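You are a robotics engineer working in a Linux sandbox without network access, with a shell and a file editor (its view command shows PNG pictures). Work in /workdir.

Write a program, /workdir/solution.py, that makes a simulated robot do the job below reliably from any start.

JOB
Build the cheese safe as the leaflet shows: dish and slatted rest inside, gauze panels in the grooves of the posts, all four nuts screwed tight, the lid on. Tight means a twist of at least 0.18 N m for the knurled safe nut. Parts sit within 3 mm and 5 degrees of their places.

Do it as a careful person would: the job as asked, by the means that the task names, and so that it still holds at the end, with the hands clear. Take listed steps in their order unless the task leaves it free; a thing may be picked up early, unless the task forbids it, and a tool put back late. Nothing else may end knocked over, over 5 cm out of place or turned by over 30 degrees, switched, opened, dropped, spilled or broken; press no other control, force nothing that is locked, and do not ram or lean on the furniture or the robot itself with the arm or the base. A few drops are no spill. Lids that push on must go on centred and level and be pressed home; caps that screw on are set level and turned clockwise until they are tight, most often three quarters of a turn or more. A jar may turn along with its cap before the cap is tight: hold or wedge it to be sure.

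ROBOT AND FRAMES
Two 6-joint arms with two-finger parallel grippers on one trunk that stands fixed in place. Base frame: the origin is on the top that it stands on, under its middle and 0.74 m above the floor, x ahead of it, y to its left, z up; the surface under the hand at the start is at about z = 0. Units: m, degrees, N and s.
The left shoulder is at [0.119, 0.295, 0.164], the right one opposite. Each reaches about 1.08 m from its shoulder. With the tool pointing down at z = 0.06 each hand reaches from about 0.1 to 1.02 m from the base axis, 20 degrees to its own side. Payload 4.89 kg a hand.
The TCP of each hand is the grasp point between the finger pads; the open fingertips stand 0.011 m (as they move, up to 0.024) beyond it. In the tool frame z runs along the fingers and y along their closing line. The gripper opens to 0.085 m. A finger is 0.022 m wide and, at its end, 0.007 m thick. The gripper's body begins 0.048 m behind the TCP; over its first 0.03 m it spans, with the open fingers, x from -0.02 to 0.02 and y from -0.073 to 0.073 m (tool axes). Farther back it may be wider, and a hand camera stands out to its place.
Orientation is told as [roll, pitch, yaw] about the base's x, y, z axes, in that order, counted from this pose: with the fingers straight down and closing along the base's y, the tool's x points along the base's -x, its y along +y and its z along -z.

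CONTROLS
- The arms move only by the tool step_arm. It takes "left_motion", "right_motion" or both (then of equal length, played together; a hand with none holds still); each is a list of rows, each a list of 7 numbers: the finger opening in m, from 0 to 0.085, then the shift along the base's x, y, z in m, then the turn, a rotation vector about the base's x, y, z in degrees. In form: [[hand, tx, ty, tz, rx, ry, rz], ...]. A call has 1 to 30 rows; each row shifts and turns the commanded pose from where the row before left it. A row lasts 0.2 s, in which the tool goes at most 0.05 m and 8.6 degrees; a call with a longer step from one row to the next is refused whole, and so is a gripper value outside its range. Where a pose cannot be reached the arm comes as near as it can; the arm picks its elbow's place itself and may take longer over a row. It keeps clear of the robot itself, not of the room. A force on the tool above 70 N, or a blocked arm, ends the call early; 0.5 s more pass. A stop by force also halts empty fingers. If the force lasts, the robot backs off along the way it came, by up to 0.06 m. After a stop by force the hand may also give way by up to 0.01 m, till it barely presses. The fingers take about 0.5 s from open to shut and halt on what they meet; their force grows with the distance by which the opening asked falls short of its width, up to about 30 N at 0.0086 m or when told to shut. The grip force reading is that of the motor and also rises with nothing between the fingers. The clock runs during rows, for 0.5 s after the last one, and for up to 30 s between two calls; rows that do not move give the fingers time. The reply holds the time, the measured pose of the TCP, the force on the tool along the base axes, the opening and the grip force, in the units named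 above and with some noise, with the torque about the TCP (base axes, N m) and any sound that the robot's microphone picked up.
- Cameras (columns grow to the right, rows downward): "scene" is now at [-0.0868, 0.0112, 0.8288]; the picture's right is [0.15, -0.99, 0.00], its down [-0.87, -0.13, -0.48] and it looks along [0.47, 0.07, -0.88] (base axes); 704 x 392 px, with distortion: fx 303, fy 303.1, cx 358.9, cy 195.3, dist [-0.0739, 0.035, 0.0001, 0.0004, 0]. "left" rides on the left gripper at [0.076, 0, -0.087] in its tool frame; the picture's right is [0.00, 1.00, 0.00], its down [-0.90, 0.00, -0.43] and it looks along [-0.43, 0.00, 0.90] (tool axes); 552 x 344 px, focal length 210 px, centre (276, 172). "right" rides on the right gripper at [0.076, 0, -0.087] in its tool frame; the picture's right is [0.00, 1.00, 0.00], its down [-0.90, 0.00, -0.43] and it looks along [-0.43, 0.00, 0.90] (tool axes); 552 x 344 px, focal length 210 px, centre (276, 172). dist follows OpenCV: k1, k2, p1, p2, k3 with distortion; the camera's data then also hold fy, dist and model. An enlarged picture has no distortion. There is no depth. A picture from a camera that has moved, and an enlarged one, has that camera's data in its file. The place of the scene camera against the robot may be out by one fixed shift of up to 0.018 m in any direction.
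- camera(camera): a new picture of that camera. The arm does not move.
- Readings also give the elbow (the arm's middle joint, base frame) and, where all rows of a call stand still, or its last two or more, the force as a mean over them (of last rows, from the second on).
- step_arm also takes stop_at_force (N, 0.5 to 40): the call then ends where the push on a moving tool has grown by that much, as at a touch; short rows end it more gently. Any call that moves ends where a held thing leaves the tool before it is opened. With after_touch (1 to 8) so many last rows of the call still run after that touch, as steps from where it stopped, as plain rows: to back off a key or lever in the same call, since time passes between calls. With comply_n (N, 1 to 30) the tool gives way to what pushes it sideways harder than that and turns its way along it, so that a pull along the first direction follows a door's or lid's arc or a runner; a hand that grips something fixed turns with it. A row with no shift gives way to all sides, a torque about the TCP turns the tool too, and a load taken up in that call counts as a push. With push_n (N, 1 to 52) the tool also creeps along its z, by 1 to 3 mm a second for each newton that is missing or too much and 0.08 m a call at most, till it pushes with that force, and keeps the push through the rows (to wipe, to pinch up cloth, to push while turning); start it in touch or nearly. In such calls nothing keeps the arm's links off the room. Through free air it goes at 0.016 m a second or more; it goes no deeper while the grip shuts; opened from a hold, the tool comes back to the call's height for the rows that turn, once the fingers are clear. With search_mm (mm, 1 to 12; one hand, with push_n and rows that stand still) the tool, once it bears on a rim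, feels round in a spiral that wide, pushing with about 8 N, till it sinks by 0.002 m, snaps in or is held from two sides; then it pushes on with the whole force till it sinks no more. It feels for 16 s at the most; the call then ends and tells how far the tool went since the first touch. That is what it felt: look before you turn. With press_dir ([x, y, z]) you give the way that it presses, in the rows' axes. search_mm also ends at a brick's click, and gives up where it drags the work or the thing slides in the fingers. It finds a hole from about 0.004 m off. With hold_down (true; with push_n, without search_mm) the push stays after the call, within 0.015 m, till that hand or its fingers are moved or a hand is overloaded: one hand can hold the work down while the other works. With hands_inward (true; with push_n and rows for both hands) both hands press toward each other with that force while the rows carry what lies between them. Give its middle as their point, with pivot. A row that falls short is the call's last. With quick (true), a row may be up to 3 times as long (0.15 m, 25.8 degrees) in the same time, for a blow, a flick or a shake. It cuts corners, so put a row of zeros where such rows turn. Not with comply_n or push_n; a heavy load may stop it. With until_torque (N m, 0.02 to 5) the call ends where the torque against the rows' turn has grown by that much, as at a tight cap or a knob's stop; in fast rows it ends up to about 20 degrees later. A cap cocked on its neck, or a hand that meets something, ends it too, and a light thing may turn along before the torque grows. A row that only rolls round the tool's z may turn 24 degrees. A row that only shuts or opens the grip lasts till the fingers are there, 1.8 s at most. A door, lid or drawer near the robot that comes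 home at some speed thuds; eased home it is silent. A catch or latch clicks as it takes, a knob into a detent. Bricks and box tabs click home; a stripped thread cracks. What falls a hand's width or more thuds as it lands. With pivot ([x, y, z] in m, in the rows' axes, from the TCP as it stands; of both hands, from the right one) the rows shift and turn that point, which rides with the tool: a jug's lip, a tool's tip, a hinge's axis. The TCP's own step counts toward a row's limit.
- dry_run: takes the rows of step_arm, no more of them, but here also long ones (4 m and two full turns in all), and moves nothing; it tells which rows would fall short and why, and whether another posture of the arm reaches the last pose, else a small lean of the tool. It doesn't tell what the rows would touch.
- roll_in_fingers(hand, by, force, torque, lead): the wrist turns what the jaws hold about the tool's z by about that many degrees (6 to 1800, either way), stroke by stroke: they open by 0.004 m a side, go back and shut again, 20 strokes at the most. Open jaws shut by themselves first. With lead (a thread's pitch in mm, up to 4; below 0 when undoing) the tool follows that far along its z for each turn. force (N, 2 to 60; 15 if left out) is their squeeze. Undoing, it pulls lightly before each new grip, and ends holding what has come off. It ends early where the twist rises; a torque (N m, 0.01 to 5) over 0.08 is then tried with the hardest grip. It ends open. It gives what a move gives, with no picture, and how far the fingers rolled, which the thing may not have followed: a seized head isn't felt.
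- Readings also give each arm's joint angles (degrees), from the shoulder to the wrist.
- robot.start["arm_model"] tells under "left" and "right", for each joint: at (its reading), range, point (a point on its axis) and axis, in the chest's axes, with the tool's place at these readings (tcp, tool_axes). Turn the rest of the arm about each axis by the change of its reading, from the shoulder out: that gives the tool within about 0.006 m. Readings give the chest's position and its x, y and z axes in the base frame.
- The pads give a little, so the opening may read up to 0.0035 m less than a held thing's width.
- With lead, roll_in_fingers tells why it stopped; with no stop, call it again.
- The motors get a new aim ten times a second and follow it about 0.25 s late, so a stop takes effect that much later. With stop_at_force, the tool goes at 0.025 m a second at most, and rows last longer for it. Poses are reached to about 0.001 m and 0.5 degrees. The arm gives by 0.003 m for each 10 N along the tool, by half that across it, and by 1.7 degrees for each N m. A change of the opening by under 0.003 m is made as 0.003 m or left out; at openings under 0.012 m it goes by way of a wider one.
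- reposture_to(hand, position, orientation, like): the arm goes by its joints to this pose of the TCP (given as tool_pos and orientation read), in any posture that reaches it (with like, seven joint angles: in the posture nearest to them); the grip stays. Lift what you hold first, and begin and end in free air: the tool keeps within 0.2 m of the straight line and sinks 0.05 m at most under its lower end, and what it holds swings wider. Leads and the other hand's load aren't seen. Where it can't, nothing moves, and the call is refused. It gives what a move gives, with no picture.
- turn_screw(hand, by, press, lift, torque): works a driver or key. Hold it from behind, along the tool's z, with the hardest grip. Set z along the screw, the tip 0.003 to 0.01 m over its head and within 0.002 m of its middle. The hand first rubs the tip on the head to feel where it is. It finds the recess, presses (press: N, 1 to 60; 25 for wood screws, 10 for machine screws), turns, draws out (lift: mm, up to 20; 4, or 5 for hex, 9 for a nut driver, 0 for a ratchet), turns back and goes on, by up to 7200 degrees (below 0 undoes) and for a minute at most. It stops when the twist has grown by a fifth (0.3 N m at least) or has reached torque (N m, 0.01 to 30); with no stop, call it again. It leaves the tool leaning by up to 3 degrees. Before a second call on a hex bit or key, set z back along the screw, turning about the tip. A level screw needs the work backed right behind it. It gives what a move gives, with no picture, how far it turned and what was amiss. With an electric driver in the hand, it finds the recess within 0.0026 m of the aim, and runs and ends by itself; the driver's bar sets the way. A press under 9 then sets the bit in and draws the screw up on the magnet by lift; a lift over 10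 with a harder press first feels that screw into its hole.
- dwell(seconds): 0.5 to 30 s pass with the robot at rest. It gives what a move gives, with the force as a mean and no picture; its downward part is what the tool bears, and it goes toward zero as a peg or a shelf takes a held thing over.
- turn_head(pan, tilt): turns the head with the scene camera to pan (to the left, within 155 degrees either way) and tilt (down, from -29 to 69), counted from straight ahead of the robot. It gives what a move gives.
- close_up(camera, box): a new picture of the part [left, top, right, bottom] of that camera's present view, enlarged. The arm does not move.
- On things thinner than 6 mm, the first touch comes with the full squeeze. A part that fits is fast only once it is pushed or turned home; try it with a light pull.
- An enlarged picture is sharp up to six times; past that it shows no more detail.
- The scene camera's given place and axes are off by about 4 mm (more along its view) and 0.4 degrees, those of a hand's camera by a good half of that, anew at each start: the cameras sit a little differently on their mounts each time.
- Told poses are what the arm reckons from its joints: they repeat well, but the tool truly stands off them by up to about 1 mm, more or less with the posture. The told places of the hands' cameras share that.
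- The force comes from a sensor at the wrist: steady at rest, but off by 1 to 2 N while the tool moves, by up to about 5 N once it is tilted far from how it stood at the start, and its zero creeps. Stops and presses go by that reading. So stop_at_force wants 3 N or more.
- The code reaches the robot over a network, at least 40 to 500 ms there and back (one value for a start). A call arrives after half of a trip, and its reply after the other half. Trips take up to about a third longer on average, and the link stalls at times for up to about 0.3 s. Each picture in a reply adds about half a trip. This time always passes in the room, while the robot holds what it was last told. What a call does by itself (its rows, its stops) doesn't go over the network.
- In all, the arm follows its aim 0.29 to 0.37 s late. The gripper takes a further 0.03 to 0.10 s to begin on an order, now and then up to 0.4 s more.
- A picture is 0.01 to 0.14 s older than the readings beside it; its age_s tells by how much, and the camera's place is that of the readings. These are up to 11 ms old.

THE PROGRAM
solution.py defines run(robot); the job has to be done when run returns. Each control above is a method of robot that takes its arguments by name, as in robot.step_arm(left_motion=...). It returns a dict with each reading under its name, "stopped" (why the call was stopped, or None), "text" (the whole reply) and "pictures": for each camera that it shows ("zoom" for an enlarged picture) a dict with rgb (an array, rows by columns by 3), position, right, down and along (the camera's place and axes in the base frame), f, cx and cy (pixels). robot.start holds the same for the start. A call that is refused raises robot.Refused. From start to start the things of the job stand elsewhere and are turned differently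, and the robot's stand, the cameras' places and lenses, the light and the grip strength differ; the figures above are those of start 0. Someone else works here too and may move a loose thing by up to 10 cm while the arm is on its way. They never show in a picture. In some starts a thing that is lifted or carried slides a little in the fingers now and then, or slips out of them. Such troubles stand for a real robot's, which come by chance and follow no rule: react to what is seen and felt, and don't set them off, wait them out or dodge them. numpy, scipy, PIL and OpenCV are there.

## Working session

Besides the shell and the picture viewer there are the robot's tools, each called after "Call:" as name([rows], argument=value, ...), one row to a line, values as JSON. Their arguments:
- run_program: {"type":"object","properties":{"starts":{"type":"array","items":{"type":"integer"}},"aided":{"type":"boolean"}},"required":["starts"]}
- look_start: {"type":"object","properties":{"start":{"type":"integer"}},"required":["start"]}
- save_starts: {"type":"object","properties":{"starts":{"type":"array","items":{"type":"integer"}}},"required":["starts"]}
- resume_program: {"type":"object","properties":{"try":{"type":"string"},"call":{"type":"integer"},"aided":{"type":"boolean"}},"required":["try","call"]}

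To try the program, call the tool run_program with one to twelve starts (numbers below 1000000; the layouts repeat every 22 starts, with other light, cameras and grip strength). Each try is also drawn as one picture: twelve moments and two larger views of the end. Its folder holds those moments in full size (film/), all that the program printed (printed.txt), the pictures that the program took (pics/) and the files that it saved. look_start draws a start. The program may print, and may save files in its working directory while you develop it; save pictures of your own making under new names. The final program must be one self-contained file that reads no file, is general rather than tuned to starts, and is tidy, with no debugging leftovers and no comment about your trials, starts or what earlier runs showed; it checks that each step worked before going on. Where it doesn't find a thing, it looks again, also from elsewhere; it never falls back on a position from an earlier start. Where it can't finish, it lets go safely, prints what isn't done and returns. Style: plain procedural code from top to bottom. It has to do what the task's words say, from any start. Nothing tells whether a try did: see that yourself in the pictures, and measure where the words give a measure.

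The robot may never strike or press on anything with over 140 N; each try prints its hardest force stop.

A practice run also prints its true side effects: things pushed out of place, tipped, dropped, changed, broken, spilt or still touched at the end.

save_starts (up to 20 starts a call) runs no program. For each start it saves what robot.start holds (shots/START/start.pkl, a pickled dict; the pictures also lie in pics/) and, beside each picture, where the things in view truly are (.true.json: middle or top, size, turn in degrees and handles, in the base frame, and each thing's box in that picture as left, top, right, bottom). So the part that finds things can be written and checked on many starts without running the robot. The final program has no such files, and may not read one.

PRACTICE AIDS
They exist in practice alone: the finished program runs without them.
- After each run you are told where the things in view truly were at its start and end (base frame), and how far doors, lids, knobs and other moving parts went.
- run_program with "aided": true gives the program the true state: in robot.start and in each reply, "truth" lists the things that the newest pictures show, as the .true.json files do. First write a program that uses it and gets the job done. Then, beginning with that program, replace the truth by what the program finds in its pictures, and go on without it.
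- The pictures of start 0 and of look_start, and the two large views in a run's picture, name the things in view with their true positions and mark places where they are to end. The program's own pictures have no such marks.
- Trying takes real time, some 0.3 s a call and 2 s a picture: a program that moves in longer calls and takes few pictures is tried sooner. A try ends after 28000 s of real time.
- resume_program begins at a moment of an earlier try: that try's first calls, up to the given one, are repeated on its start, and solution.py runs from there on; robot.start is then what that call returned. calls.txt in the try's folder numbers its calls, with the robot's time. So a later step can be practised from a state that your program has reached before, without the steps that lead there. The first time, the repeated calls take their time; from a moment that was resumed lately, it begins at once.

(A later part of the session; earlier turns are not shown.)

```bash
cd /workdir && cat src/d_see.py
```

```text
# ---------------------------------------------------------------- pictures

CAMERA = pose((0.0755, 0, -0.0872), np.c_[(0, 1, 0), (-0.9026, 0, -0.4305), (-0.4305, 0, 0.9026)])
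FOCAL, COLUMNS, ROWS = 210.3, 552, 344

# Colours as log brightness, log red over green and log green over blue, counted from the table's: middle and spread.
COLOURS = {
    "wood": ((-0.60, 0.24, 0.26), (0.60, 0.08, 0.14)),
    "green": ((-0.50, -0.22, 0.13), (0.65, 0.08, 0.13)),
    "white": ((-0.15, -0.02, -0.06), (0.40, 0.07, 0.09)),
    "brass": ((-1.05, 0.24, 0.68), (0.80, 0.15, 0.19)),
    "blue": ((-1.00, -0.65, -0.60), (0.80, 0.35, 0.28)),
}


def as_picture(hand, shot):
    return {"hand": hand, "told": pose(shot["position"], np.c_[shot["right"], shot["down"], shot["along"]]),
            "f": shot["f"], "centre": np.array([shot["cx"], shot["cy"]]) - 0.5, "tool": tool(hand),
            "width": opening(hand), "log": np.log(shot["rgb"].astype(np.float32) + 8), "blurred": {}}


def picture(hand, points=None, most=5.0):
    """A new picture from a hand's camera, enlarged as far as it still shows these points."""
    if points is not None:
        local = apply(inverse(tool(hand) @ CAMERA @ now["mount"][hand]), points)
        size = np.array([COLUMNS, ROWS])
        uv = np.clip(FOCAL * local[:, :2] / np.maximum(local[:, 2:], 0.02) + size / 2, 0, size)
        half = size / 2 * max(((uv.max(0) - uv.min(0)) / size).max(), 1 / most)
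        if half[0] < 0.45 * COLUMNS:
            middle = np.clip((uv.max(0) + uv.min(0)) / 2, half, size - half)
            frame = [int(round(v)) for v in (*(middle - half), *(middle + half))]
            return as_picture(hand, now["robot"].close_up(camera=hand, box=frame)["pictures"]["zoom"])
    return as_picture(hand, now["robot"].camera(camera=hand)["pictures"][hand])


def bounds(kind, T, margin):
    """The corners of a box round a part."""
    solids = SHAPES[kind]["solids"]
    low, high = (solids[:, :3] - solids[:, 3:6]).min(0) - margin, (solids[:, :3] + solids[:, 3:6]).max(0) + margin
    return apply(T, np.stack(np.meshgrid(*np.c_[low, high]), -1).reshape(-1, 3))


def middle_of(kind, T):
    return bounds(kind, T, 0).mean(0)


def viewpoint(target, distance, yaw, lean, above=0.25):
    """The tool pose from which the camera has the target at this distance, clear of the fingers."""
    R = pointing(yaw, lean)
    return pose(target - R @ apply(CAMERA, distance * unit([0, -above, 1])), R)


def camera_of(pic):
    return pic["told"] @ now["mount"][pic["hand"]]


def project(pic, points):
    local = apply(inverse(camera_of(pic)), points)
    return pic["f"] * local[..., :2] / np.maximum(local[..., 2:], 1e-3) + pic["centre"]


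def on_plane(pic, uv, z):
    """The points at height z that these pixels show."""
    C = camera_of(pic)
    uv = (np.asarray(uv, float) - pic["centre"]) / pic["f"]
    rays = np.concatenate([uv, np.ones_like(uv[..., :1])], -1) @ C[:3, :3].T
    return C[:3, 3] + rays * ((z - C[2, 3]) / np.minimum(rays[..., 2:], -1e-3))


def in_frame(uv, margin=2):
    return (uv[..., 0] > margin) & (uv[..., 0] < COLUMNS - 1 - margin) & (uv[..., 1] > margin) & (uv[..., 1] < ROWS - 1 - margin)


def sample(image, uv):
    return cv2.remap(image, uv.astype(np.float32), None, cv2.INTER_LINEAR, borderMode=cv2.BORDER_REPLICATE)


def blurred(pic, sigma):
    if sigma not in pic["blurred"]:
        pic["blurred"][sigma] = cv2.GaussianBlur(pic["log"], (0, 0), sigma)
    return pic["blurred"][sigma]


def finger_solids(pic):
    """Boxes round the fingers and the gripper's body, as they stood for this picture."""
    w, tip = pic["width"] / 2, tip_reach(pic["width"])
    rows = [box(0, 0, 0.022, 0.042, -0.11, -0.047)]
    for s in (-1, 1):
        rows += [box(0, s * (w + 0.0035), 0.012, 0.0043, tip - 0.04, tip + 0.001),
                 box(0, s * (w + 0.0065), 0.0095, 0.0075, tip - 0.04, tip - 0.004),
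                 box(0, s * (w + 0.015), 0.017, 0.018, tip - 0.062, tip - 0.036),
                 box(0, s * (w / 2 + 0.036), 0.021, w / 2 + 0.03, -0.1, tip - 0.052)]
    return placed(np.array(rows), pic["tool"])


def hidden(eye, points, solids):
    """Which of these points the solids hide from the eye."""
    axes, middle, half, is_round = solids
    if not len(middle):
        return np.zeros(len(points), bool)
    half = (half - 0.0006)[:, None]
    origin = (eye - middle)[:, None] @ axes
    ray = (points - eye)[None] @ axes + 1e-12
    near, far = np.minimum((-half - origin) / ray, (half - origin) / ray), np.maximum((-half - origin) / ray, (half - origin) / ray)
    a, b = (ray[..., :2] ** 2).sum(2), (ray[..., :2] * origin[..., :2]).sum(2)
    root = b * b - a * ((origin[..., :2] ** 2).sum(2) - half[..., 0] ** 2)
    near[is_round, :, 0] = np.where(root > 0, (-b - np.sqrt(np.abs(root))) / a, 9)[is_round]
    far[is_round, :, 0] = ((-b + np.sqrt(np.abs(root))) / a)[is_round]
    near, far = near.max(2), far.min(2)
    return ((near < far) & (near < 1) & (far > 0)).any(0)


def obstacles(ignore):
    """The solids that may hide something."""
    return solids_of([name for name in things if name not in ignore and len(SHAPES[things[name]["kind"]]["points"])])


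def in_sight(kind, T, pic, others, points):
    """Which points of a part are in the picture and not hidden by the part itself, the fingers or the others."""
    seen = in_frame(project(pic, points), 4)
    for solids in (placed(SHAPES[kind]["solids"], T), finger_solids(pic), others):
        seen[seen] = ~hidden(camera_of(pic)[:3, 3], points[seen], solids)
    return seen


# ---------------------------------------------------------------- fitting a part's edges

def edges_in_view(kind, T, pic, others, keep=None):
    """The edge points of a part that this picture can show, and for each the direction across its edge."""
    model, eye = SHAPES[kind], camera_of(pic)[:3, 3]
    points, tangents = [model["points"]], [model["tangents"]]
    for x, y, radius, z0, z1 in model["barrels"]:
        to_eye = (apply(inverse(T), eye) - (x, y, 0)) * (1, 1, 0)
        lean = radius / max(np.linalg.norm(to_eye), radius * 1.01)
        heights = np.linspace(z0, z1, int(np.clip((z1 - z0) / 0.002, 3, 12)))
        for s in (-1, 1):
            rim = (x, y, 0) + radius * (lean * unit(to_eye) + s * np.sqrt(1 - lean ** 2) * np.cross(Z, unit(to_eye)))
            points.append(rim + heights[:, None] * Z)
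            tangents.append(np.tile(Z, (len(heights), 1)))
    points, tangents = np.vstack(points), np.vstack(tangents)
    if keep is not None:
        points, tangents = points[keep(points)], tangents[keep(points)]
    points, tangents = apply(T, points), tangents @ T[:3, :3].T
    across = np.cross(unit(points - eye), tangents)
    seen = in_sight(kind, T, pic, others, points) & (np.linalg.norm(across, axis=1) > 0.12)
    return points[seen], unit(across[seen])


def edge_profiles(pic, points, across, reach):
    """How strong an edge the picture shows at each offset from each point; also the offsets and a pixel's size."""
    eye = camera_of(pic)
    pixel = np.median((points - eye[:3, 3]) @ eye[:3, 2]) / pic["f"]
    sigma = 0.8 if reach < 14 * pixel else 1.6
    step = max(0.6 * sigma * pixel, reach / 45)
    count = int(np.ceil(max(reach, 3 * pixel) / step)) + 2
    offsets = np.arange(-count, count + 1) * step
    along = np.cross(across, unit(points - eye[:3, 3]))
    line_points = points[:, None] + offsets[None, :, None] * across[:, None]
    colour = sum(sample(blurred(pic, sigma), project(pic, line_points + k * pixel * along[:, None])) for k in (-1.5, 0, 1.5)) / 3
    slope = np.gradient(colour, axis=1) * (sigma + 0.8) * pixel / step
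    brightness = slope.mean(2, keepdims=True)
    strength = np.sqrt(brightness[..., 0] ** 2 + 2 * ((slope - brightness) ** 2).sum(2))
    return strength * in_frame(project(pic, line_points)), offsets, pixel


def edge_peaks(strength, offsets, count=4):
    """The clearest few edges on each profile: their offsets, and weights from 0 to 1."""
    before, here, after = strength[:, :-2], strength[:, 1:-1], strength[:, 2:]
    floor = np.percentile(strength, 30, axis=1)[:, None]
    height = np.where((here > before) & (here >= after), np.maximum(here - floor, 0), 0)
    where = offsets[1:-1] + 0.5 * (offsets[1] - offsets[0]) * (before - after) / np.minimum(before + after - 2 * here, -1e-9)
    best = np.argsort(-height, axis=1)[:, :count]
    height, where = np.take_along_axis(height, best, 1), np.take_along_axis(where, best, 1)
    return np.where(height > 0, where, 1.0), height ** 2 / (height ** 2 + 0.04 ** 2) * np.sqrt(height / (height[:, :1] + 1e-9))


def nudged(T, step, pivot):
    """The pose after a small shift and turn (radians) about the pivot."""
    R = Rotation.from_rotvec(step[3:6]).as_matrix()
    return pose(pivot + step[:3] + R @ (T[:3, 3] - pivot), R @ T[:3, :3])


def fit(kind, T, pics, slack, about=None, axes=None, ignore=(), keep=None, calibrate=False):
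    """Fits a part's edges to the pictures. Returns its pose and the share of its edges that were found.

    slack says how far the first guess may be off: three shifts and three turns, along the given axes and about the
    given point. With calibrate, the camera's seat on its hand is fitted too.
    """
    others = obstacles(ignore)
    pivot = middle_of(kind, T) if about is None else np.array(about)
    spread = np.kron(np.eye(2), np.eye(3) if axes is None else axes) * np.r_[slack[:3], np.radians(slack[3:])]
    spread = np.block([[spread, np.zeros((6, 6))],
                       [np.zeros((6, 6)), np.diag([0.003] * 3 + [0.006] * 3) * (1 if calibrate else 1e-4)]])
    hand, total, share = pics[0]["hand"], np.zeros(12), 0.0
    chance = np.random.default_rng(0)
    for stage, reach in enumerate((None, 0.005, 0.0025, 0.0015, 0.0015)):
        views = []
        for pic in pics:
            points, across = edges_in_view(kind, T, pic, others, keep)
            if len(points) >= 8:
                C = camera_of(pic)
                effect = np.c_[across, np.cross(points - pivot, across), -across @ C[:3, :3],
                               -np.cross(points - C[:3, 3], across) @ C[:3, :3]] @ spread
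                views.append((pic, points, across, effect))
        if not views:
            return T, 0.0
        effect = np.vstack([view[3] for view in views])
        if stage == 0:
            reach = min(2.2 * np.percentile(np.linalg.norm(effect, axis=1), 90), 0.02)
            step = best_guess(views, reach, chance) if reach > 0.003 else np.zeros(12)
        else:
            profiles = [edge_profiles(pic, points, across, reach) for pic, points, across, _ in views]
            peaks = [edge_peaks(strength, offsets) for strength, offsets, _ in profiles]
            where, weight = np.vstack([p[0] for p in peaks]), np.vstack([p[1] for p in peaks])
            pixel = np.concatenate([np.full(len(p[0]), p[2]) for p in profiles])
            tolerance = np.hypot(reach / 5, 0.6 * pixel)[:, None]
            step = np.zeros(12)
            for _ in range(6):
                match = weight * np.exp(-0.5 * ((where - (effect @ step)[:, None]) / tolerance) ** 2)
                belief = match / (match.sum(1, keepdims=True) + 0.15) / (3 * tolerance) ** 2
                step = np.linalg.solve(effect.T @ (belief.sum(1)[:, None] * effect) + np.eye(12),
                                       effect.T @ (belief * where).sum(1) - total)
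            share = found_share(match.max(1), effect[:, :6])
        total += step
        T = nudged(T, spread[:6, :6] @ step[:6], pivot)
        pivot = pivot + spread[:3, :6] @ step[:6]
        if calibrate:
            now["mount"][hand] = now["mount"][hand] @ nudged(np.eye(4), spread[6:, 6:] @ step[6:], np.zeros(3))
    return T, share


def found_share(found, effect):
    """The share of the edges that were found, marked down where those that fix one direction are missing."""
    floor = 4e-6 * np.eye(6)
    weakest = np.linalg.eigvals(np.linalg.solve(effect.T @ effect + floor, effect.T @ (found[:, None] * effect) + found.mean() * floor))
    now["weak"] = "%.2f %.2f %d" % (found.mean(), weakest.real.min(), len(found))  # dev
    return np.sqrt(found.mean() * max(weakest.real.min(), 0))


def best_guess(views, reach, chance):
    """Of many small changes of a pose, the one that lays most edge points on edges of the pictures."""
    tables = []
    for pic, points, across, effect in views:
        pick = slice(None, None, 1 + len(points) * len(views) // 260)
        strength, offsets, _ = edge_profiles(pic, points[pick], across[pick], reach)
        strength = np.maximum(strength - np.percentile(strength, 40, axis=1)[:, None], 0)
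        tables.append((strength ** 2 / (strength ** 2 + 0.05 ** 2), offsets, effect[pick]))
    guesses = np.zeros((1, 12))
    for scatter, blur in ((1.0, 0.0012), (0.35, 0.0007), (0.12, 0.0004), (0.05, 0.0003)):
        guesses = np.vstack([guesses, guesses[chance.integers(len(guesses), size=2500)] + scatter * chance.normal(size=(2500, 12))])
        score, count = 0.0, 0
        for table, offsets, effect in tables:
            step = offsets[1] - offsets[0]
            table = cv2.GaussianBlur(table.astype(np.float32), (0, 1), blur / step)
            index = np.clip(np.round((guesses @ effect.T - offsets[0]) / step).astype(int), 0, len(offsets) - 1)
            score, count = score + table[np.arange(len(table)), index].sum(1), count + len(table)
        guesses = guesses[np.argsort(-(score / count - 0.003 * (guesses ** 2).sum(1)))[:25]]
    return guesses[0]


# ---------------------------------------------------------------- finding a part on the table

def tints(pic):
    """The picture's colours, counted from the table's."""
    if "tints" not in pic:
        log = blurred(pic, 0.8)
        tint = np.dstack([log.mean(2), log[..., 0] - log[..., 1], log[..., 1] - log[..., 2]])
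        if pic["f"] < 1.05 * FOCAL:
            places = on_plane(pic, np.dstack(np.meshgrid(np.arange(0, COLUMNS, 4), np.arange(0, ROWS, 4))), 0)
            near = tint[::4, ::4][(np.abs(places[..., 0] - 0.33) < 0.33) & (np.abs(places[..., 1] - 0.05) < 0.65)]
            warm = near[(near[:, 1] > 0.02) & (near[:, 2] > 0.04) & (near[:, 2] < 0.45)]
            if len(warm) > 800:
                now["table", pic["hand"]] = np.median(warm[warm[:, 0] > np.percentile(warm[:, 0], 55)], axis=0)
        pic["tints"] = tint - np.float32(now.get(("table", pic["hand"]), (5.0, 0.17, 0.22)))
    return pic["tints"]


def likeness(pic, colour):
    middle, spread = COLOURS[colour]
    return np.exp(-0.5 * (((tints(pic) - middle) / spread) ** 2).sum(2)).astype(np.float32)


def ground_grid(pic, area, z, cell):
    """Points of a level grid over the area, where they lie in the picture, and which of them it shows."""
    xs, ys = np.arange(area[0], area[1], cell), np.arange(area[2], area[3], cell)
    points = np.dstack([*np.meshgrid(xs, ys, indexing="ij"), np.full((len(xs), len(ys)), z)])
    uv = project(pic, points)
    if "open" not in pic:
        coarse = np.dstack(np.meshgrid(np.arange(2, COLUMNS, 4), np.arange(2, ROWS, 4)))
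        rays = np.dstack([(coarse - pic["centre"]) / pic["f"], np.ones(coarse.shape[:2])])
        C = camera_of(pic)
        covered = hidden(C[:3, 3], apply(C, 0.2 * rays.reshape(-1, 3)), finger_solids(pic)).reshape(coarse.shape[:2])
        pic["open"] = cv2.resize(np.float32(~covered), (COLUMNS, ROWS))
    return points, uv, in_frame(uv) & (sample(pic["open"], uv) > 0.9)


def search(kind, pic, area, resting, yaws, count=3):
    """The likeliest poses of a part that rests in the area (x from, x to, y from, y to), from one picture."""
    model = SHAPES[kind]
    points, tangents = apply(resting, model["points"]), model["tangents"] @ resting[:3, :3].T
    face = apply(resting, model["faces"])
    top = face[:, 2].max()
    face = face[face[:, 2] > top - 0.001][:40]
    level = np.flatnonzero((np.abs(tangents[:, 2]) < 0.3) & (np.abs(points[:, 2] - top) < 0.002))
    pick = level[np.linspace(0, len(level) - 1, min(len(level), 90)).astype(int)]
    points, tangents = points[pick], tangents[pick]
    radius = np.hypot(points[:, 0], points[:, 1]).max()
    cell = np.clip(radius / 45, 0.001, 0.003)
    pad = int(radius / cell) + 3
    grid, uv, shown = ground_grid(pic, np.array(area) + np.array([-1, 1, -1, 1]) * pad * cell, top, cell)
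    flat = cv2.GaussianBlur(sample(blurred(pic, 0.8), uv), (0, 0), 0.7)
    gx, gy = np.gradient(flat, axis=(0, 1))
    slopes = [np.linalg.norm(gx * np.cos(a) + gy * np.sin(a), axis=2) for a in np.radians(np.arange(12) * 15)]
    edges = []
    for k in range(12):
        strength = np.maximum(slopes[k] - slopes[k - 6], 0) * shown
        edges.append(cv2.GaussianBlur(np.float32(strength / (strength + 0.05)), (0, 0), 0.9))
    paint = np.float32(sample(likeness(pic, model["colour"]), uv) * shown)
    size = np.array(shown.shape) - 2 * pad

    def gathered(maps, offsets):
        return sum(m[pad + i:pad + i + size[0], pad + j:pad + j + size[1]] for m, (i, j) in zip(maps, offsets)) / len(offsets)

    best, best_yaw = np.zeros(size, np.float32), np.zeros(size)
    for yaw in yaws:
        R = turn(yaw * Z)
        sector = np.round((np.degrees(np.arctan2(tangents[:, 1], tangents[:, 0])) + yaw + 90) / 15).astype(int) % 12
        score = gathered([edges[k] for k in sector], np.round((points @ R.T)[:, :2] / cell).astype(int))
        score = score * (0.1 + gathered([paint] * len(face), np.round((face @ R.T)[:, :2] / cell).astype(int)))
        best_yaw[score > best] = yaw
        best = np.maximum(best, score)
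    found = []
    for _ in range(count):
        i, j = np.unravel_index(best.argmax(), best.shape)
        found.append(pose(grid[pad + i, pad + j] * (1, 1, 0), yaw=best_yaw[i, j]) @ resting)
        cv2.circle(best, (int(j), int(i)), int(0.015 / cell), 0, -1)
    return found


def colour_share(kind, T, pic, ignore=()):
    """How much of the part's faces has its colour in the picture."""
    points = apply(T, SHAPES[kind]["faces"])
    points = points[in_sight(kind, T, pic, obstacles(ignore), points)]
    if len(points) < 5:
        return 0.0
    return np.mean(sample(likeness(pic, SHAPES[kind]["colour"]), project(pic, points)[None]) > 0.08)
```

```bash
cd /workdir && cat src/e_find.py src/f_hand.py
```

```text
# ---------------------------------------------------------------- looking

TABLE = (0.0, 0.75, -0.6, 0.72)
GOOD = 0.36

# For each kind: the height that it usually stands at, how far it may then lean, and the turns that look different.
STANDS = {
    "safe": (0.0, 0.15, range(0, 180, 3)), "dish": (0.004, 10.0, [0]), "rest": (0.004, 4.0, range(0, 180, 4)),
    "post": (TRAY_TOP, 1.0, range(0, 360, 10)), "long": (TRAY_TOP, 1.0, range(0, 180, 3)),
    "short": (TRAY_TOP, 1.0, range(0, 180, 3)), "frame": (0.018, 0.5, range(0, 180, 3)),
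    "lid": (TRAY_TOP, 1.0, range(0, 180, 3)), "nut": (0.004, 6.0, [0]), "rack": (0.0, 0.15, range(0, 360, 3)),
}


def angle_between(a, b):
    return np.degrees(np.arccos(np.clip(unit(a) @ unit(b), -1, 1)))


def view_is_free(hand, T, target, ignore):
    eye = (T @ CAMERA)[:3, 3]
    arms = [p for p in (posture(hand, T), posture(OTHER[hand], tool(OTHER[hand]))) if p]
    spheres = np.vstack([np.vstack(arm_spheres(p)) for p in arms] + [moved(tool(OTHER[hand]), hand_spheres(OPEN))])
    others = solids_of([name for name in things if name not in ignore])
    return sphere_gap(beads(target, eye, 0.01, 12)[:-3], spheres) > 0 and not hidden(eye, target[None], others)[0]


def look_at(hand, target, distance, earlier=(), ignore=()):
    """Brings a hand's camera to where it has a free view of the target, from another side than in the earlier pictures."""
    roll, options = posture(hand, tool(hand))["roll"], []
    for lean in (10, -12, 34, 52):
        for yaw in range(-180, 180, 20):
            T = viewpoint(target, distance, yaw, lean)
            p, ray = posture(hand, T), (T @ CAMERA)[:3, 3] - target
            if p and all(angle_between(ray, camera_of(pic)[:3, 3] - target) > 21 for pic in earlier):
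                options.append((abs(p["roll"] - roll) / 120 + abs(p["roll"]) / 300 + abs(lean - 10) / 40, T))
    for _, T in sorted(options, key=lambda option: option[0]):
        if clearance(hand, [T]) > 0.015 and view_is_free(hand, T, target, ignore):
            way = route(hand, T)
            if way:
                travel(hand, T, way)
                return True
    return False


def fits(kind, T, pics, slack, ignore=(), **options):
    """The part's pose in the pictures and how sure that is; naught where the colour is not the part's."""
    T, share = fit(kind, T, pics, slack, ignore=ignore, **options)
    colour = max(colour_share(kind, T, pic, ignore) for pic in pics)
    log("   fit", kind, show(T), "share %.2f" % share, now.get("weak"), "colour %.2f" % colour, "zoom %.1f" % (pics[-1]["f"] / FOCAL))
    return T, share if colour > 0.5 else 0.0


def slack_of(kind, shift):
    lean = STANDS[kind][1]
    spin = 0.001 if len(STANDS[kind][2]) == 1 else min(np.degrees(shift / np.abs(SHAPES[kind]["points"][:, 0]).max()), 6)
    return shift, shift, min(shift, 0.0006 + 0.0006 * lean), lean, 0.1 if kind in ("long", "short") else lean, spin


def measure(hand, name, shift=0.002, earlier=()):
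    """Fits a thing in a close picture near its known pose. Returns the picture, or None when the thing is not there."""
    kind, T = things[name]["kind"], things[name]["pose"]
    pic = picture(hand, bounds(kind, T, 0.004 + 2 * shift))
    T, share = fits(kind, T, [*earlier, pic], slack_of(kind, shift), [name], axes=T[:3, :3])
    if share < GOOD:
        return None
    things[name]["pose"] = T
    return pic


def spot(hand, name, kind, pic, area):
    """Searches an area of a picture for a thing and checks the best matches in close pictures."""
    height, _, yaws = STANDS[kind]
    template = "base" if kind == "safe" else kind
    matches = [fits(kind, T, [pic], slack_of(kind, 0.003), [name]) for T in search(template, pic, area, pose(height * Z), yaws)]
    for T, share in sorted(matches, key=lambda match: -match[1]):
        taken = any(things[other]["kind"] == kind and apart(things[other]["pose"], T)[0] < 0.015 for other in things if other != name)
        if share > 0.7 * GOOD and not taken:
            T, share = fits(kind, T, [picture(hand, bounds(kind, T, 0.012))], slack_of(kind, 0.003), [name])
            if share > GOOD + 0.05:
                note(name, kind, T)
                return True
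    return False


def area_round(place, radius):
    return (max(place[0] - radius, TABLE[0]), min(place[0] + radius, TABLE[1]),
            max(place[1] - radius, TABLE[2]), min(place[1] + radius, TABLE[3]))


def corners_of(area, margin=0.0):
    return np.array([(x, y, z) for x in (area[0] - margin, area[1] + margin) for y in (area[2] - margin, area[3] + margin)
                     for z in (0, 0.1)])


def locate(hand, name, kind, place):
    """Looks for a thing round a place, from several sides and ever more widely."""
    things.pop(name, None)
    earlier = []
    for radius, distance in ((0.13, 0.32), (0.13, 0.32), (0.3, 0.44), (0.3, 0.44)):
        if look_at(hand, np.array([place[0], place[1], 0.02]), distance, earlier):
            area = area_round(place, radius)
            earlier.append(picture(hand, corners_of(area, 0.03)))
            if spot(hand, name, kind, earlier[-1], area):
                return
    raise Trouble("the %s was not found" % name)


def lookout(hand, target):
    """A high tool pose from which the camera sees the target, with the arm's first joint as it stands."""
    wrist = now["foot"][hand] + turn(posture(hand, tool(hand))["pan"] * Z) @ (0.38, -SIDE[hand] * OFFSET, 0.63)
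    R = DOWN
    for _ in range(4):
        eye = wrist + R @ (CAMERA[:3, 3] + WRIST * Z)
        R = swing(DOWN @ CAMERA[:3, :3] @ unit([0, -0.25, 1]), unit(target - eye)) @ DOWN
    return pose(wrist + WRIST * R[:, 2], R)


def survey(hand, wanted, area):
    """Looks over an area from above, without swinging the shoulder across things that are not yet known."""
    middle = np.array([area[0] + area[1], area[2] + area[3], 0.06]) / 2
    for offset in ((0, 0, 0), (-0.12, 0, 0), (0.12, 0, 0), (0, 0.15, 0), (0, -0.15, 0)):
        send(hand, arc(hand, tool(hand), lookout(hand, middle + offset)) or [])
        pic = picture(hand)
        for name in wanted:
            if name not in things:
                spot(hand, name, name, pic, area)
        if all(name in things for name in wanted):
            return pic
    raise Trouble("the %s was not found" % " and the ".join(name for name in wanted if name not in things))


def note_cloth(pic):
    """Notes a heap of blue cloth as a hill of cylinders, so that the arms keep off it."""
    cell = 0.004
    grid, uv, shown = ground_grid(pic, TABLE[:2] + (TABLE[2] - 0.15, 0.0), 0.02, cell)
    mask = np.uint8((sample(likeness(pic, "blue"), uv) > 0.15) & shown)
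    count, labels, sizes, _ = cv2.connectedComponentsWithStats(cv2.morphologyEx(mask, cv2.MORPH_CLOSE, np.ones((5, 5))))
    heaps = [k for k in range(1, count) if sizes[k, 4] * cell ** 2 > 0.008]
    if not heaps:
        return
    rim = max(cv2.findContours(np.uint8(labels == max(heaps, key=lambda k: sizes[k, 4])), cv2.RETR_EXTERNAL, cv2.CHAIN_APPROX_NONE)[0], key=len)
    depth = cv2.distanceTransform(cv2.drawContours(0 * mask, [rim], 0, 1, -1), cv2.DIST_L2, 5) * cell
    solids = []
    for inset, height in ((0.004, 0.03), (0.025, 0.065), (0.045, 0.10), (0.06, 0.13)):
        left = depth - inset
        for _ in range(6 if inset < 0.01 else 2):
            i, j = np.unravel_index(left.argmax(), left.shape)
            if left[i, j] > 0.004:
                solids.append(cylinder(*grid[i, j, :2], left[i, j], 0, height))
                left = cv2.circle(left, (int(j), int(i)), int(left[i, j] / cell), 0, -1)
    SHAPES["cloth"] = shape(solids)
    note("cloth", "cloth", np.eye(4))


def brass_spots(pic, area):
    """The middles of the nut-sized brass patches that a picture shows in the area."""
    cell = 0.0015
    grid, uv, shown = ground_grid(pic, area, 0.013, cell)
    brass = np.float32((sample(likeness(pic, "brass") - likeness(pic, "wood"), uv) > 0.1) & shown)
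    disc = cv2.getStructuringElement(cv2.MORPH_ELLIPSE, (17, 17))
    filled, spots = cv2.filter2D(brass, -1, disc / disc.sum()), []
    while filled.max() > 0.35 and len(spots) < 8:
        i, j = np.unravel_index(filled.argmax(), filled.shape)
        near = np.linalg.norm(grid - grid[i, j], axis=2) < 0.018
        spots.append(grid[near & (brass > 0)].mean(0))
        filled[np.linalg.norm(grid - spots[-1], axis=2) < 0.023] = 0
    return spots


def calibrate(hand):
    """Finds how the camera sits on its hand, from views of the base with the hand rolled, and from a touch on it."""
    above, pics = things["safe"]["pose"][:3, 3] + 0.25 * Z, []
    pan = posture(hand, pose(above, DOWN))["pan"]
    for roll in (-120, 120, 0):
        T = pose(above, pointing(pan + roll))
        way = route(hand, T)
        if way:
            travel(hand, T, way)
            pics.append(measure(hand, "safe", 0.003))
    if len(pics) < 2 or None in pics:
        raise Trouble("the %s camera has no good view of the base" % hand)
    base, _ = fits("safe", things["safe"]["pose"], pics, (0.003, 0.003, 0.002, 0.1, 0.1, 1.0), ["safe"], calibrate=True)
    things["safe"]["pose"] = base
    touches = [base @ pose((0.042 * side, 0, BASE_TOP + tip_reach(0)), pointing(yaw)) for side in (1, -1) for yaw in (90, -90)]
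    touch = max(touches, key=lambda T: min(clearance(hand, [raised(T, h) for h in (0.01, 0.08, 0.15)], 0.0), 0.012) - apart(T, tool(hand))[1] / 1e5)
    set_grip(hand, 0.0)
    travel(hand, raised(touch, 0.012))
    if creep(hand, raised(touch, -0.008)):
        raise Trouble("the %s hand did not feel the base" % hand)
    error = tool(hand)[2, 3] - touch[2, 3]
    send(hand, line(tool(hand), raised(touch, 0.15), 0.03), still=0)
    if abs(error) > 0.007:
        raise Trouble("the %s hand felt the base at a wrong height" % hand)
    things["safe"]["pose"] = raised(base, error)
    now["mount"][hand] = inverse(CAMERA) @ pose(-error * Z) @ CAMERA @ now["mount"][hand]
    log("mount", hand, show(now["mount"][hand]), len(pics), "touch error %.1f" % (error * 1e3), show(things["safe"]["pose"]))


# ---------------------------------------------------------------- taking and setting down

ANY_WAY = range(0, 360, 20)

# For each kind: points between the pads, how far the fingertips go beyond them, the part's width there,
# the opening for the approach, and the hand's possible turns about the part.
GRIPS = {
    "dish": ([(0, 0, 0.0145)], 0.006, 0.042, 0.058, ANY_WAY),
    "rest": ([(0, 0, 0.040)], 0.007, 0.018, 0.026, (0, 180)),
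    "post": ([(0, 0, 0.102)], 0.010, 0.024, 0.040, (0, 90, 180, 270)),
    "long": ([(-0.028, 0, 0.101)], 0.009, 0.006, 0.022, (0, 180)),
    "short": ([(0, 0, 0.101)], 0.009, 0.006, 0.022, (0, 180)),
    "frame": ([(0, 0.0625, 0.006), (0, -0.0625, 0.006)], 0.008, 0.035, 0.052, (0, 180)),
    "lid": ([(0, 0, 0.036)], 0.010, 0.026, 0.044, (0, 90, 180, 270)),
    "nut": ([(0, 0, 0.0105)], 0.0075, 0.0265, 0.038, ANY_WAY),
}


def grasp_pose(kind, point, yaw, lean):
    """The tool's pose in the part's axes."""
    _, beyond, width, _, _ = GRIPS[kind]
    R = pointing(yaw, lean)
    beyond -= 0.008 * abs(np.sin(np.radians(lean)))
    return pose(turn(yaw * Z) @ point - (tip_reach(width) - beyond) * R[:, 2], R)


def along_axis(T, by):
    return shifted(T, by * T[:3, 2])


def can_work(hand, part, grasp, width, rise, ignore):
    """The clearance of the hand at a part's pose, and on its straight way up from there."""
    low = clearance(hand, [part @ grasp], width, ignore, load=False)
    if low < 0:
        return low
    return min(low + 0.01, clearance(hand, [along_axis(part, h) @ grasp for h in (0.02, rise / 2, rise)], width, ignore, load=False) + 0.004)


def best_place(hand, kind, grasp, places, rise):
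    """Of a part's possible places, the one that the hand reaches best with this grasp, and its cost."""
    best = (np.inf, None)
    for k, place in enumerate(places):
        part = things["safe"]["pose"] @ place
        p = posture(hand, part @ grasp)
        if p and abs(p["roll"]) < ROLL_LIMIT - 8:
            cost = abs(p["roll"]) / 400 + 0.001 * k
            if cost < best[0]:
                room = can_work(hand, part, grasp, GRIPS[kind][2] + 0.008, rise, ["safe"])
                best = min(best, (cost + max(0.025 - room, 0) * 60, place), key=lambda b: b[0]) if room > 0.012 else best
    return best


def plan_grasp(hand, name, places, rise, leans=(0, -15, 15, -28, 28, -40, 40)):
    """The grasp with which the hand can both take the part where it is and set it in one of its places."""
    kind, part = things[name]["kind"], things[name]["pose"]
    points, _, _, width, yaws = GRIPS[kind]
    best = (np.inf, None)
    for lean in leans:
        for point in points:
            for yaw in yaws:
                grasp = grasp_pose(kind, point, yaw, lean)
                p = posture(hand, part @ grasp)
                if p is None or abs(p["roll"]) > ROLL_LIMIT - 8:
                    continue
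                cost = abs(lean + 3) / 30 + abs(p["roll"]) / 400
                if cost < best[0]:
                    room = can_work(hand, part, grasp, width, 0.06, [name])
                    cost += max(0.02 - room, 0) * 60 if room > 0.0105 else np.inf
                if cost < best[0]:
                    best = min(best, (cost + best_place(hand, kind, grasp, places, rise)[0], grasp), key=lambda b: b[0])
    log("plan", name, "cost %.2f" % best[0], best[1] is not None and show(best[1] @ pose(R=DOWN)))
    return best[1]


def is_holding(hand):
    held = now["held"][hand]
    return held is not None and abs(opening(hand) + 0.0012 - held["width"]) < 0.003


def measure_held(hand):
    """Finds how the part sits between the fingers: about as it was taken, or, where it has slid, anew."""
    held = now["held"][hand]
    name = held["name"]
    kind = things[name]["kind"]
    if not is_holding(hand):
        raise Trouble("the %s slipped out of the fingers" % name)
    pic = picture(hand, bounds(kind, things[name]["pose"], 0.008))
    T, spin = tool(hand), 1.5 if kind == "lid" else 0.3
    options = {"axes": T[:3, :3], "about": apply(T, (0, 0, 0.012))}
    part, share = fits(kind, T @ held["taken"], [pic], (0.0006, 0.0004, 0.0003, 0.3, 0.4, spin), [name], **options)
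    slid, slid_share = fits(kind, T @ held["taken"], [pic], (0.003, 0.0004, 0.004, 0.3, 4.0, spin), [name], **options)
    if slid_share > share + 0.1:
        log("SLID", name, show(inverse(T) @ slid @ inverse(held["taken"])))
        part, share, held["taken"] = slid, slid_share, inverse(T) @ slid
    if share < 0.8 * GOOD:
        raise Trouble("the %s is not seen in the fingers" % name)
    log("held", name, "change", show(inverse(T) @ part @ inverse(held["taken"])), "%.2f" % share, "wide", show(inverse(T) @ slid @ inverse(held["taken"])), "%.2f" % slid_share)
    held["pose"], things[name]["pose"] = inverse(T) @ part, part


def pick(hand, name, grasp):
    """Takes a part with this grasp, after a last look from just above it. Returns False where the part has moved."""
    kind = things[name]["kind"]
    _, _, width, wide, _ = GRIPS[kind]
    set_grip(hand, wide)
    first = things[name]["pose"]
    travel(hand, along_axis(first, 0.04) @ grasp)
    if measure(hand, name, 0.003) is None:
        return False
    if apart(first, things[name]["pose"])[0] > 0.0015:
        send(hand, line(tool(hand), along_axis(things[name]["pose"], 0.04) @ grasp))
        if measure(hand, name, 0.0015) is None:
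            return False
    part = things[name]["pose"]
    send(hand, line(tool(hand), along_axis(part, 0.036) @ grasp), still=1)
    arrived = creep(hand, part @ grasp, 0.003, 6.0)
    log("at grasp", name, show(inverse(part @ grasp) @ tool(hand)), state(hand))
    if not arrived or apart(tool(hand), part @ grasp)[0] > 0.003:
        log("SHORT", now["reply"]["text"][:600])
    if arrived:
        set_grip(hand, 0.0)
        log("closed", state(hand))
        now["held"][hand] = {"name": name, "pose": inverse(tool(hand)) @ part, "width": width}
        now["held"][hand]["pose"][1, 3] -= apply(now["held"][hand]["pose"], grasp[:3, 3])[1]
        now["held"][hand]["taken"] = now["held"][hand]["pose"]
        if is_holding(hand):
            if not creep(hand, along_axis(part, 0.035) @ inverse(part) @ tool(hand), 0.005, 15.0):
                log("SLIP?", name)
                now["held"][hand] = None
                set_grip(hand, wide)
                things[name]["pose"] = part
                return False
            return True
        now["held"][hand] = None
        set_grip(hand, wide)
    send(hand, line(tool(hand), along_axis(part, 0.04) @ grasp, 0.01))
    return False


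def let_go(hand, rise=0.04):
    """Opens the fingers a little and draws them off upward."""
    width = opening(hand)
    now["held"][hand] = None
    set_grip(hand, width + 0.009)
    send(hand, line(tool(hand), raised(tool(hand), rise), 0.012), still=1)


def aim(hand, place, height):
    """The tool pose that has the held part at this height over its place in the safe."""
    return raised(things["safe"]["pose"] @ place, height) @ inverse(now["held"][hand]["pose"])


def miss(hand, place):
    """Where the held part stands against its place, in the place's axes."""
    return inverse(things["safe"]["pose"] @ place) @ things[now["held"][hand]["name"]]["pose"]


def line_up(hand, place, height):
    """Holds the part over its place, measuring both the part and the safe."""
    travel(hand, aim(hand, place, height + 0.012))
    measure_held(hand)
    if measure(hand, "safe", 0.002) is None:
        raise Trouble("the safe is not where it was")
    send(hand, line(tool(hand), aim(hand, place, height)))
    measure_held(hand)
    measure(hand, "safe", 0.001)
    log("lined up", show(miss(hand, place)))


def sink(hand, place, height):
    """Lowers the held part through free air or along its guides, going on past a light rub."""
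    for limit in (8.0, 10.0, 12.0):
        if creep(hand, aim(hand, place, height), 0.005, limit) or miss(hand, place)[2, 3] < height + 0.003:
            return True
        if not is_holding(hand):
            break
    return False


def enter(hand, place, entry):
    """Lowers the held part past the height where it meets a rim; where it lands on the rim, it feels round for the way in."""
    below = max(entry - 0.007, -0.002)
    for radius in (0.0018, 0.0024, 0.003, 0.004, None):
        through = creep(hand, aim(hand, place, below), 0.0015)
        log("entry %.0f radius" % (entry * 1e3), radius, through, show(miss(hand, place)), state(hand))
        if through or miss(hand, place)[2, 3] < entry - 0.0032:
            return True
        if radius is None or not is_holding(hand):
            return False
        if radius > 0.002:
            send(hand, [aim(hand, place, entry + 0.004)])
            measure_held(hand)
            creep(hand, aim(hand, place, below), 0.0015)
        pressed, turns = aim(hand, place, miss(hand, place)[2, 3] - 0.0022), np.arange(28) * np.pi / 5
        send(hand, [shifted(pressed, radius * min(a / 8, 1) * np.array([np.cos(a), np.sin(a), 0])) for a in turns] + [pressed], still=1)


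def enter_grooves(hand, place, entry):
    """Sets a panel's one corner in its groove, draws that post outward with it, and swings the other corner down.

    It feels from side to side as it goes.
    """
    held = now["held"][hand]
    end = np.sign(held["pose"][0, 0])
    corner = end * SHAPES[things[held["name"]]["kind"]]["solids"][0, 3] * X
    tilt = np.degrees(0.005 / abs(corner[0]))

    def held_at(inset, depth, slope, sway):
        part = pose(corner + (-end * inset, sway, entry - depth), turn(end * slope * Y)) @ pose(-corner)
        return things["safe"]["pose"] @ place @ part @ inverse(held["pose"])

    sways = 0.0018 * np.sin(np.arange(1, 25) * np.pi / 4)
    first = [held_at(0.0022, depth, tilt, sway) for depth, sway in zip(np.linspace(-0.002, 0.005, 16), sways)]
    over = [held_at(inset, 0.005, tilt, 0) for inset in (0.001, 0, -0.001, -0.0015)]
    second = [held_at(-0.0015, 0.005 + 0.002 * t, tilt * (1 - t), sway) for t, sway in zip(np.linspace(0.2, 1, 24), sways)]
    send(hand, line(tool(hand), held_at(0.0022, -0.003, tilt, 0), 0.005), still=1)
    ok = send(hand, first + over, still=0, stop_at_force=10.0)
    log("corner", ok, show(miss(hand, place)), state(hand))
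    ok = ok and send(hand, second, still=0, stop_at_force=10.0)
    log("swung", ok, show(miss(hand, place)), state(hand))
    ok = ok and creep(hand, aim(hand, place, entry - 0.02), 0.002, 6.0)
    log("in grooves", ok, show(miss(hand, place)), state(hand))
    return ok


def lower(hand, place, entries):
    """Lowers the held part into its place, slowly at the heights where it enters something."""
    is_panel = things[now["held"][hand]["name"]]["kind"] in ("long", "short")
    for entry in entries:
        if not (enter_grooves(hand, place, entry) if is_panel else sink(hand, place, entry + 0.003) and enter(hand, place, entry)):
            return False
    if miss(hand, place)[2, 3] > 0.006 and not sink(hand, place, 0.004):
        return False
    touched = not creep(hand, aim(hand, place, -0.006))
    log("seated", touched, show(miss(hand, place)), state(hand))
    return miss(hand, place)[2, 3] < 0.003


def build_in(name, place):
    """Makes a part that sits in its place a piece of the safe's shape."""
    now["built"][name] = (things.pop(name)["kind"], place)
    SHAPES["safe"] = merged([("base", np.eye(4)), *now["built"].values()])
```

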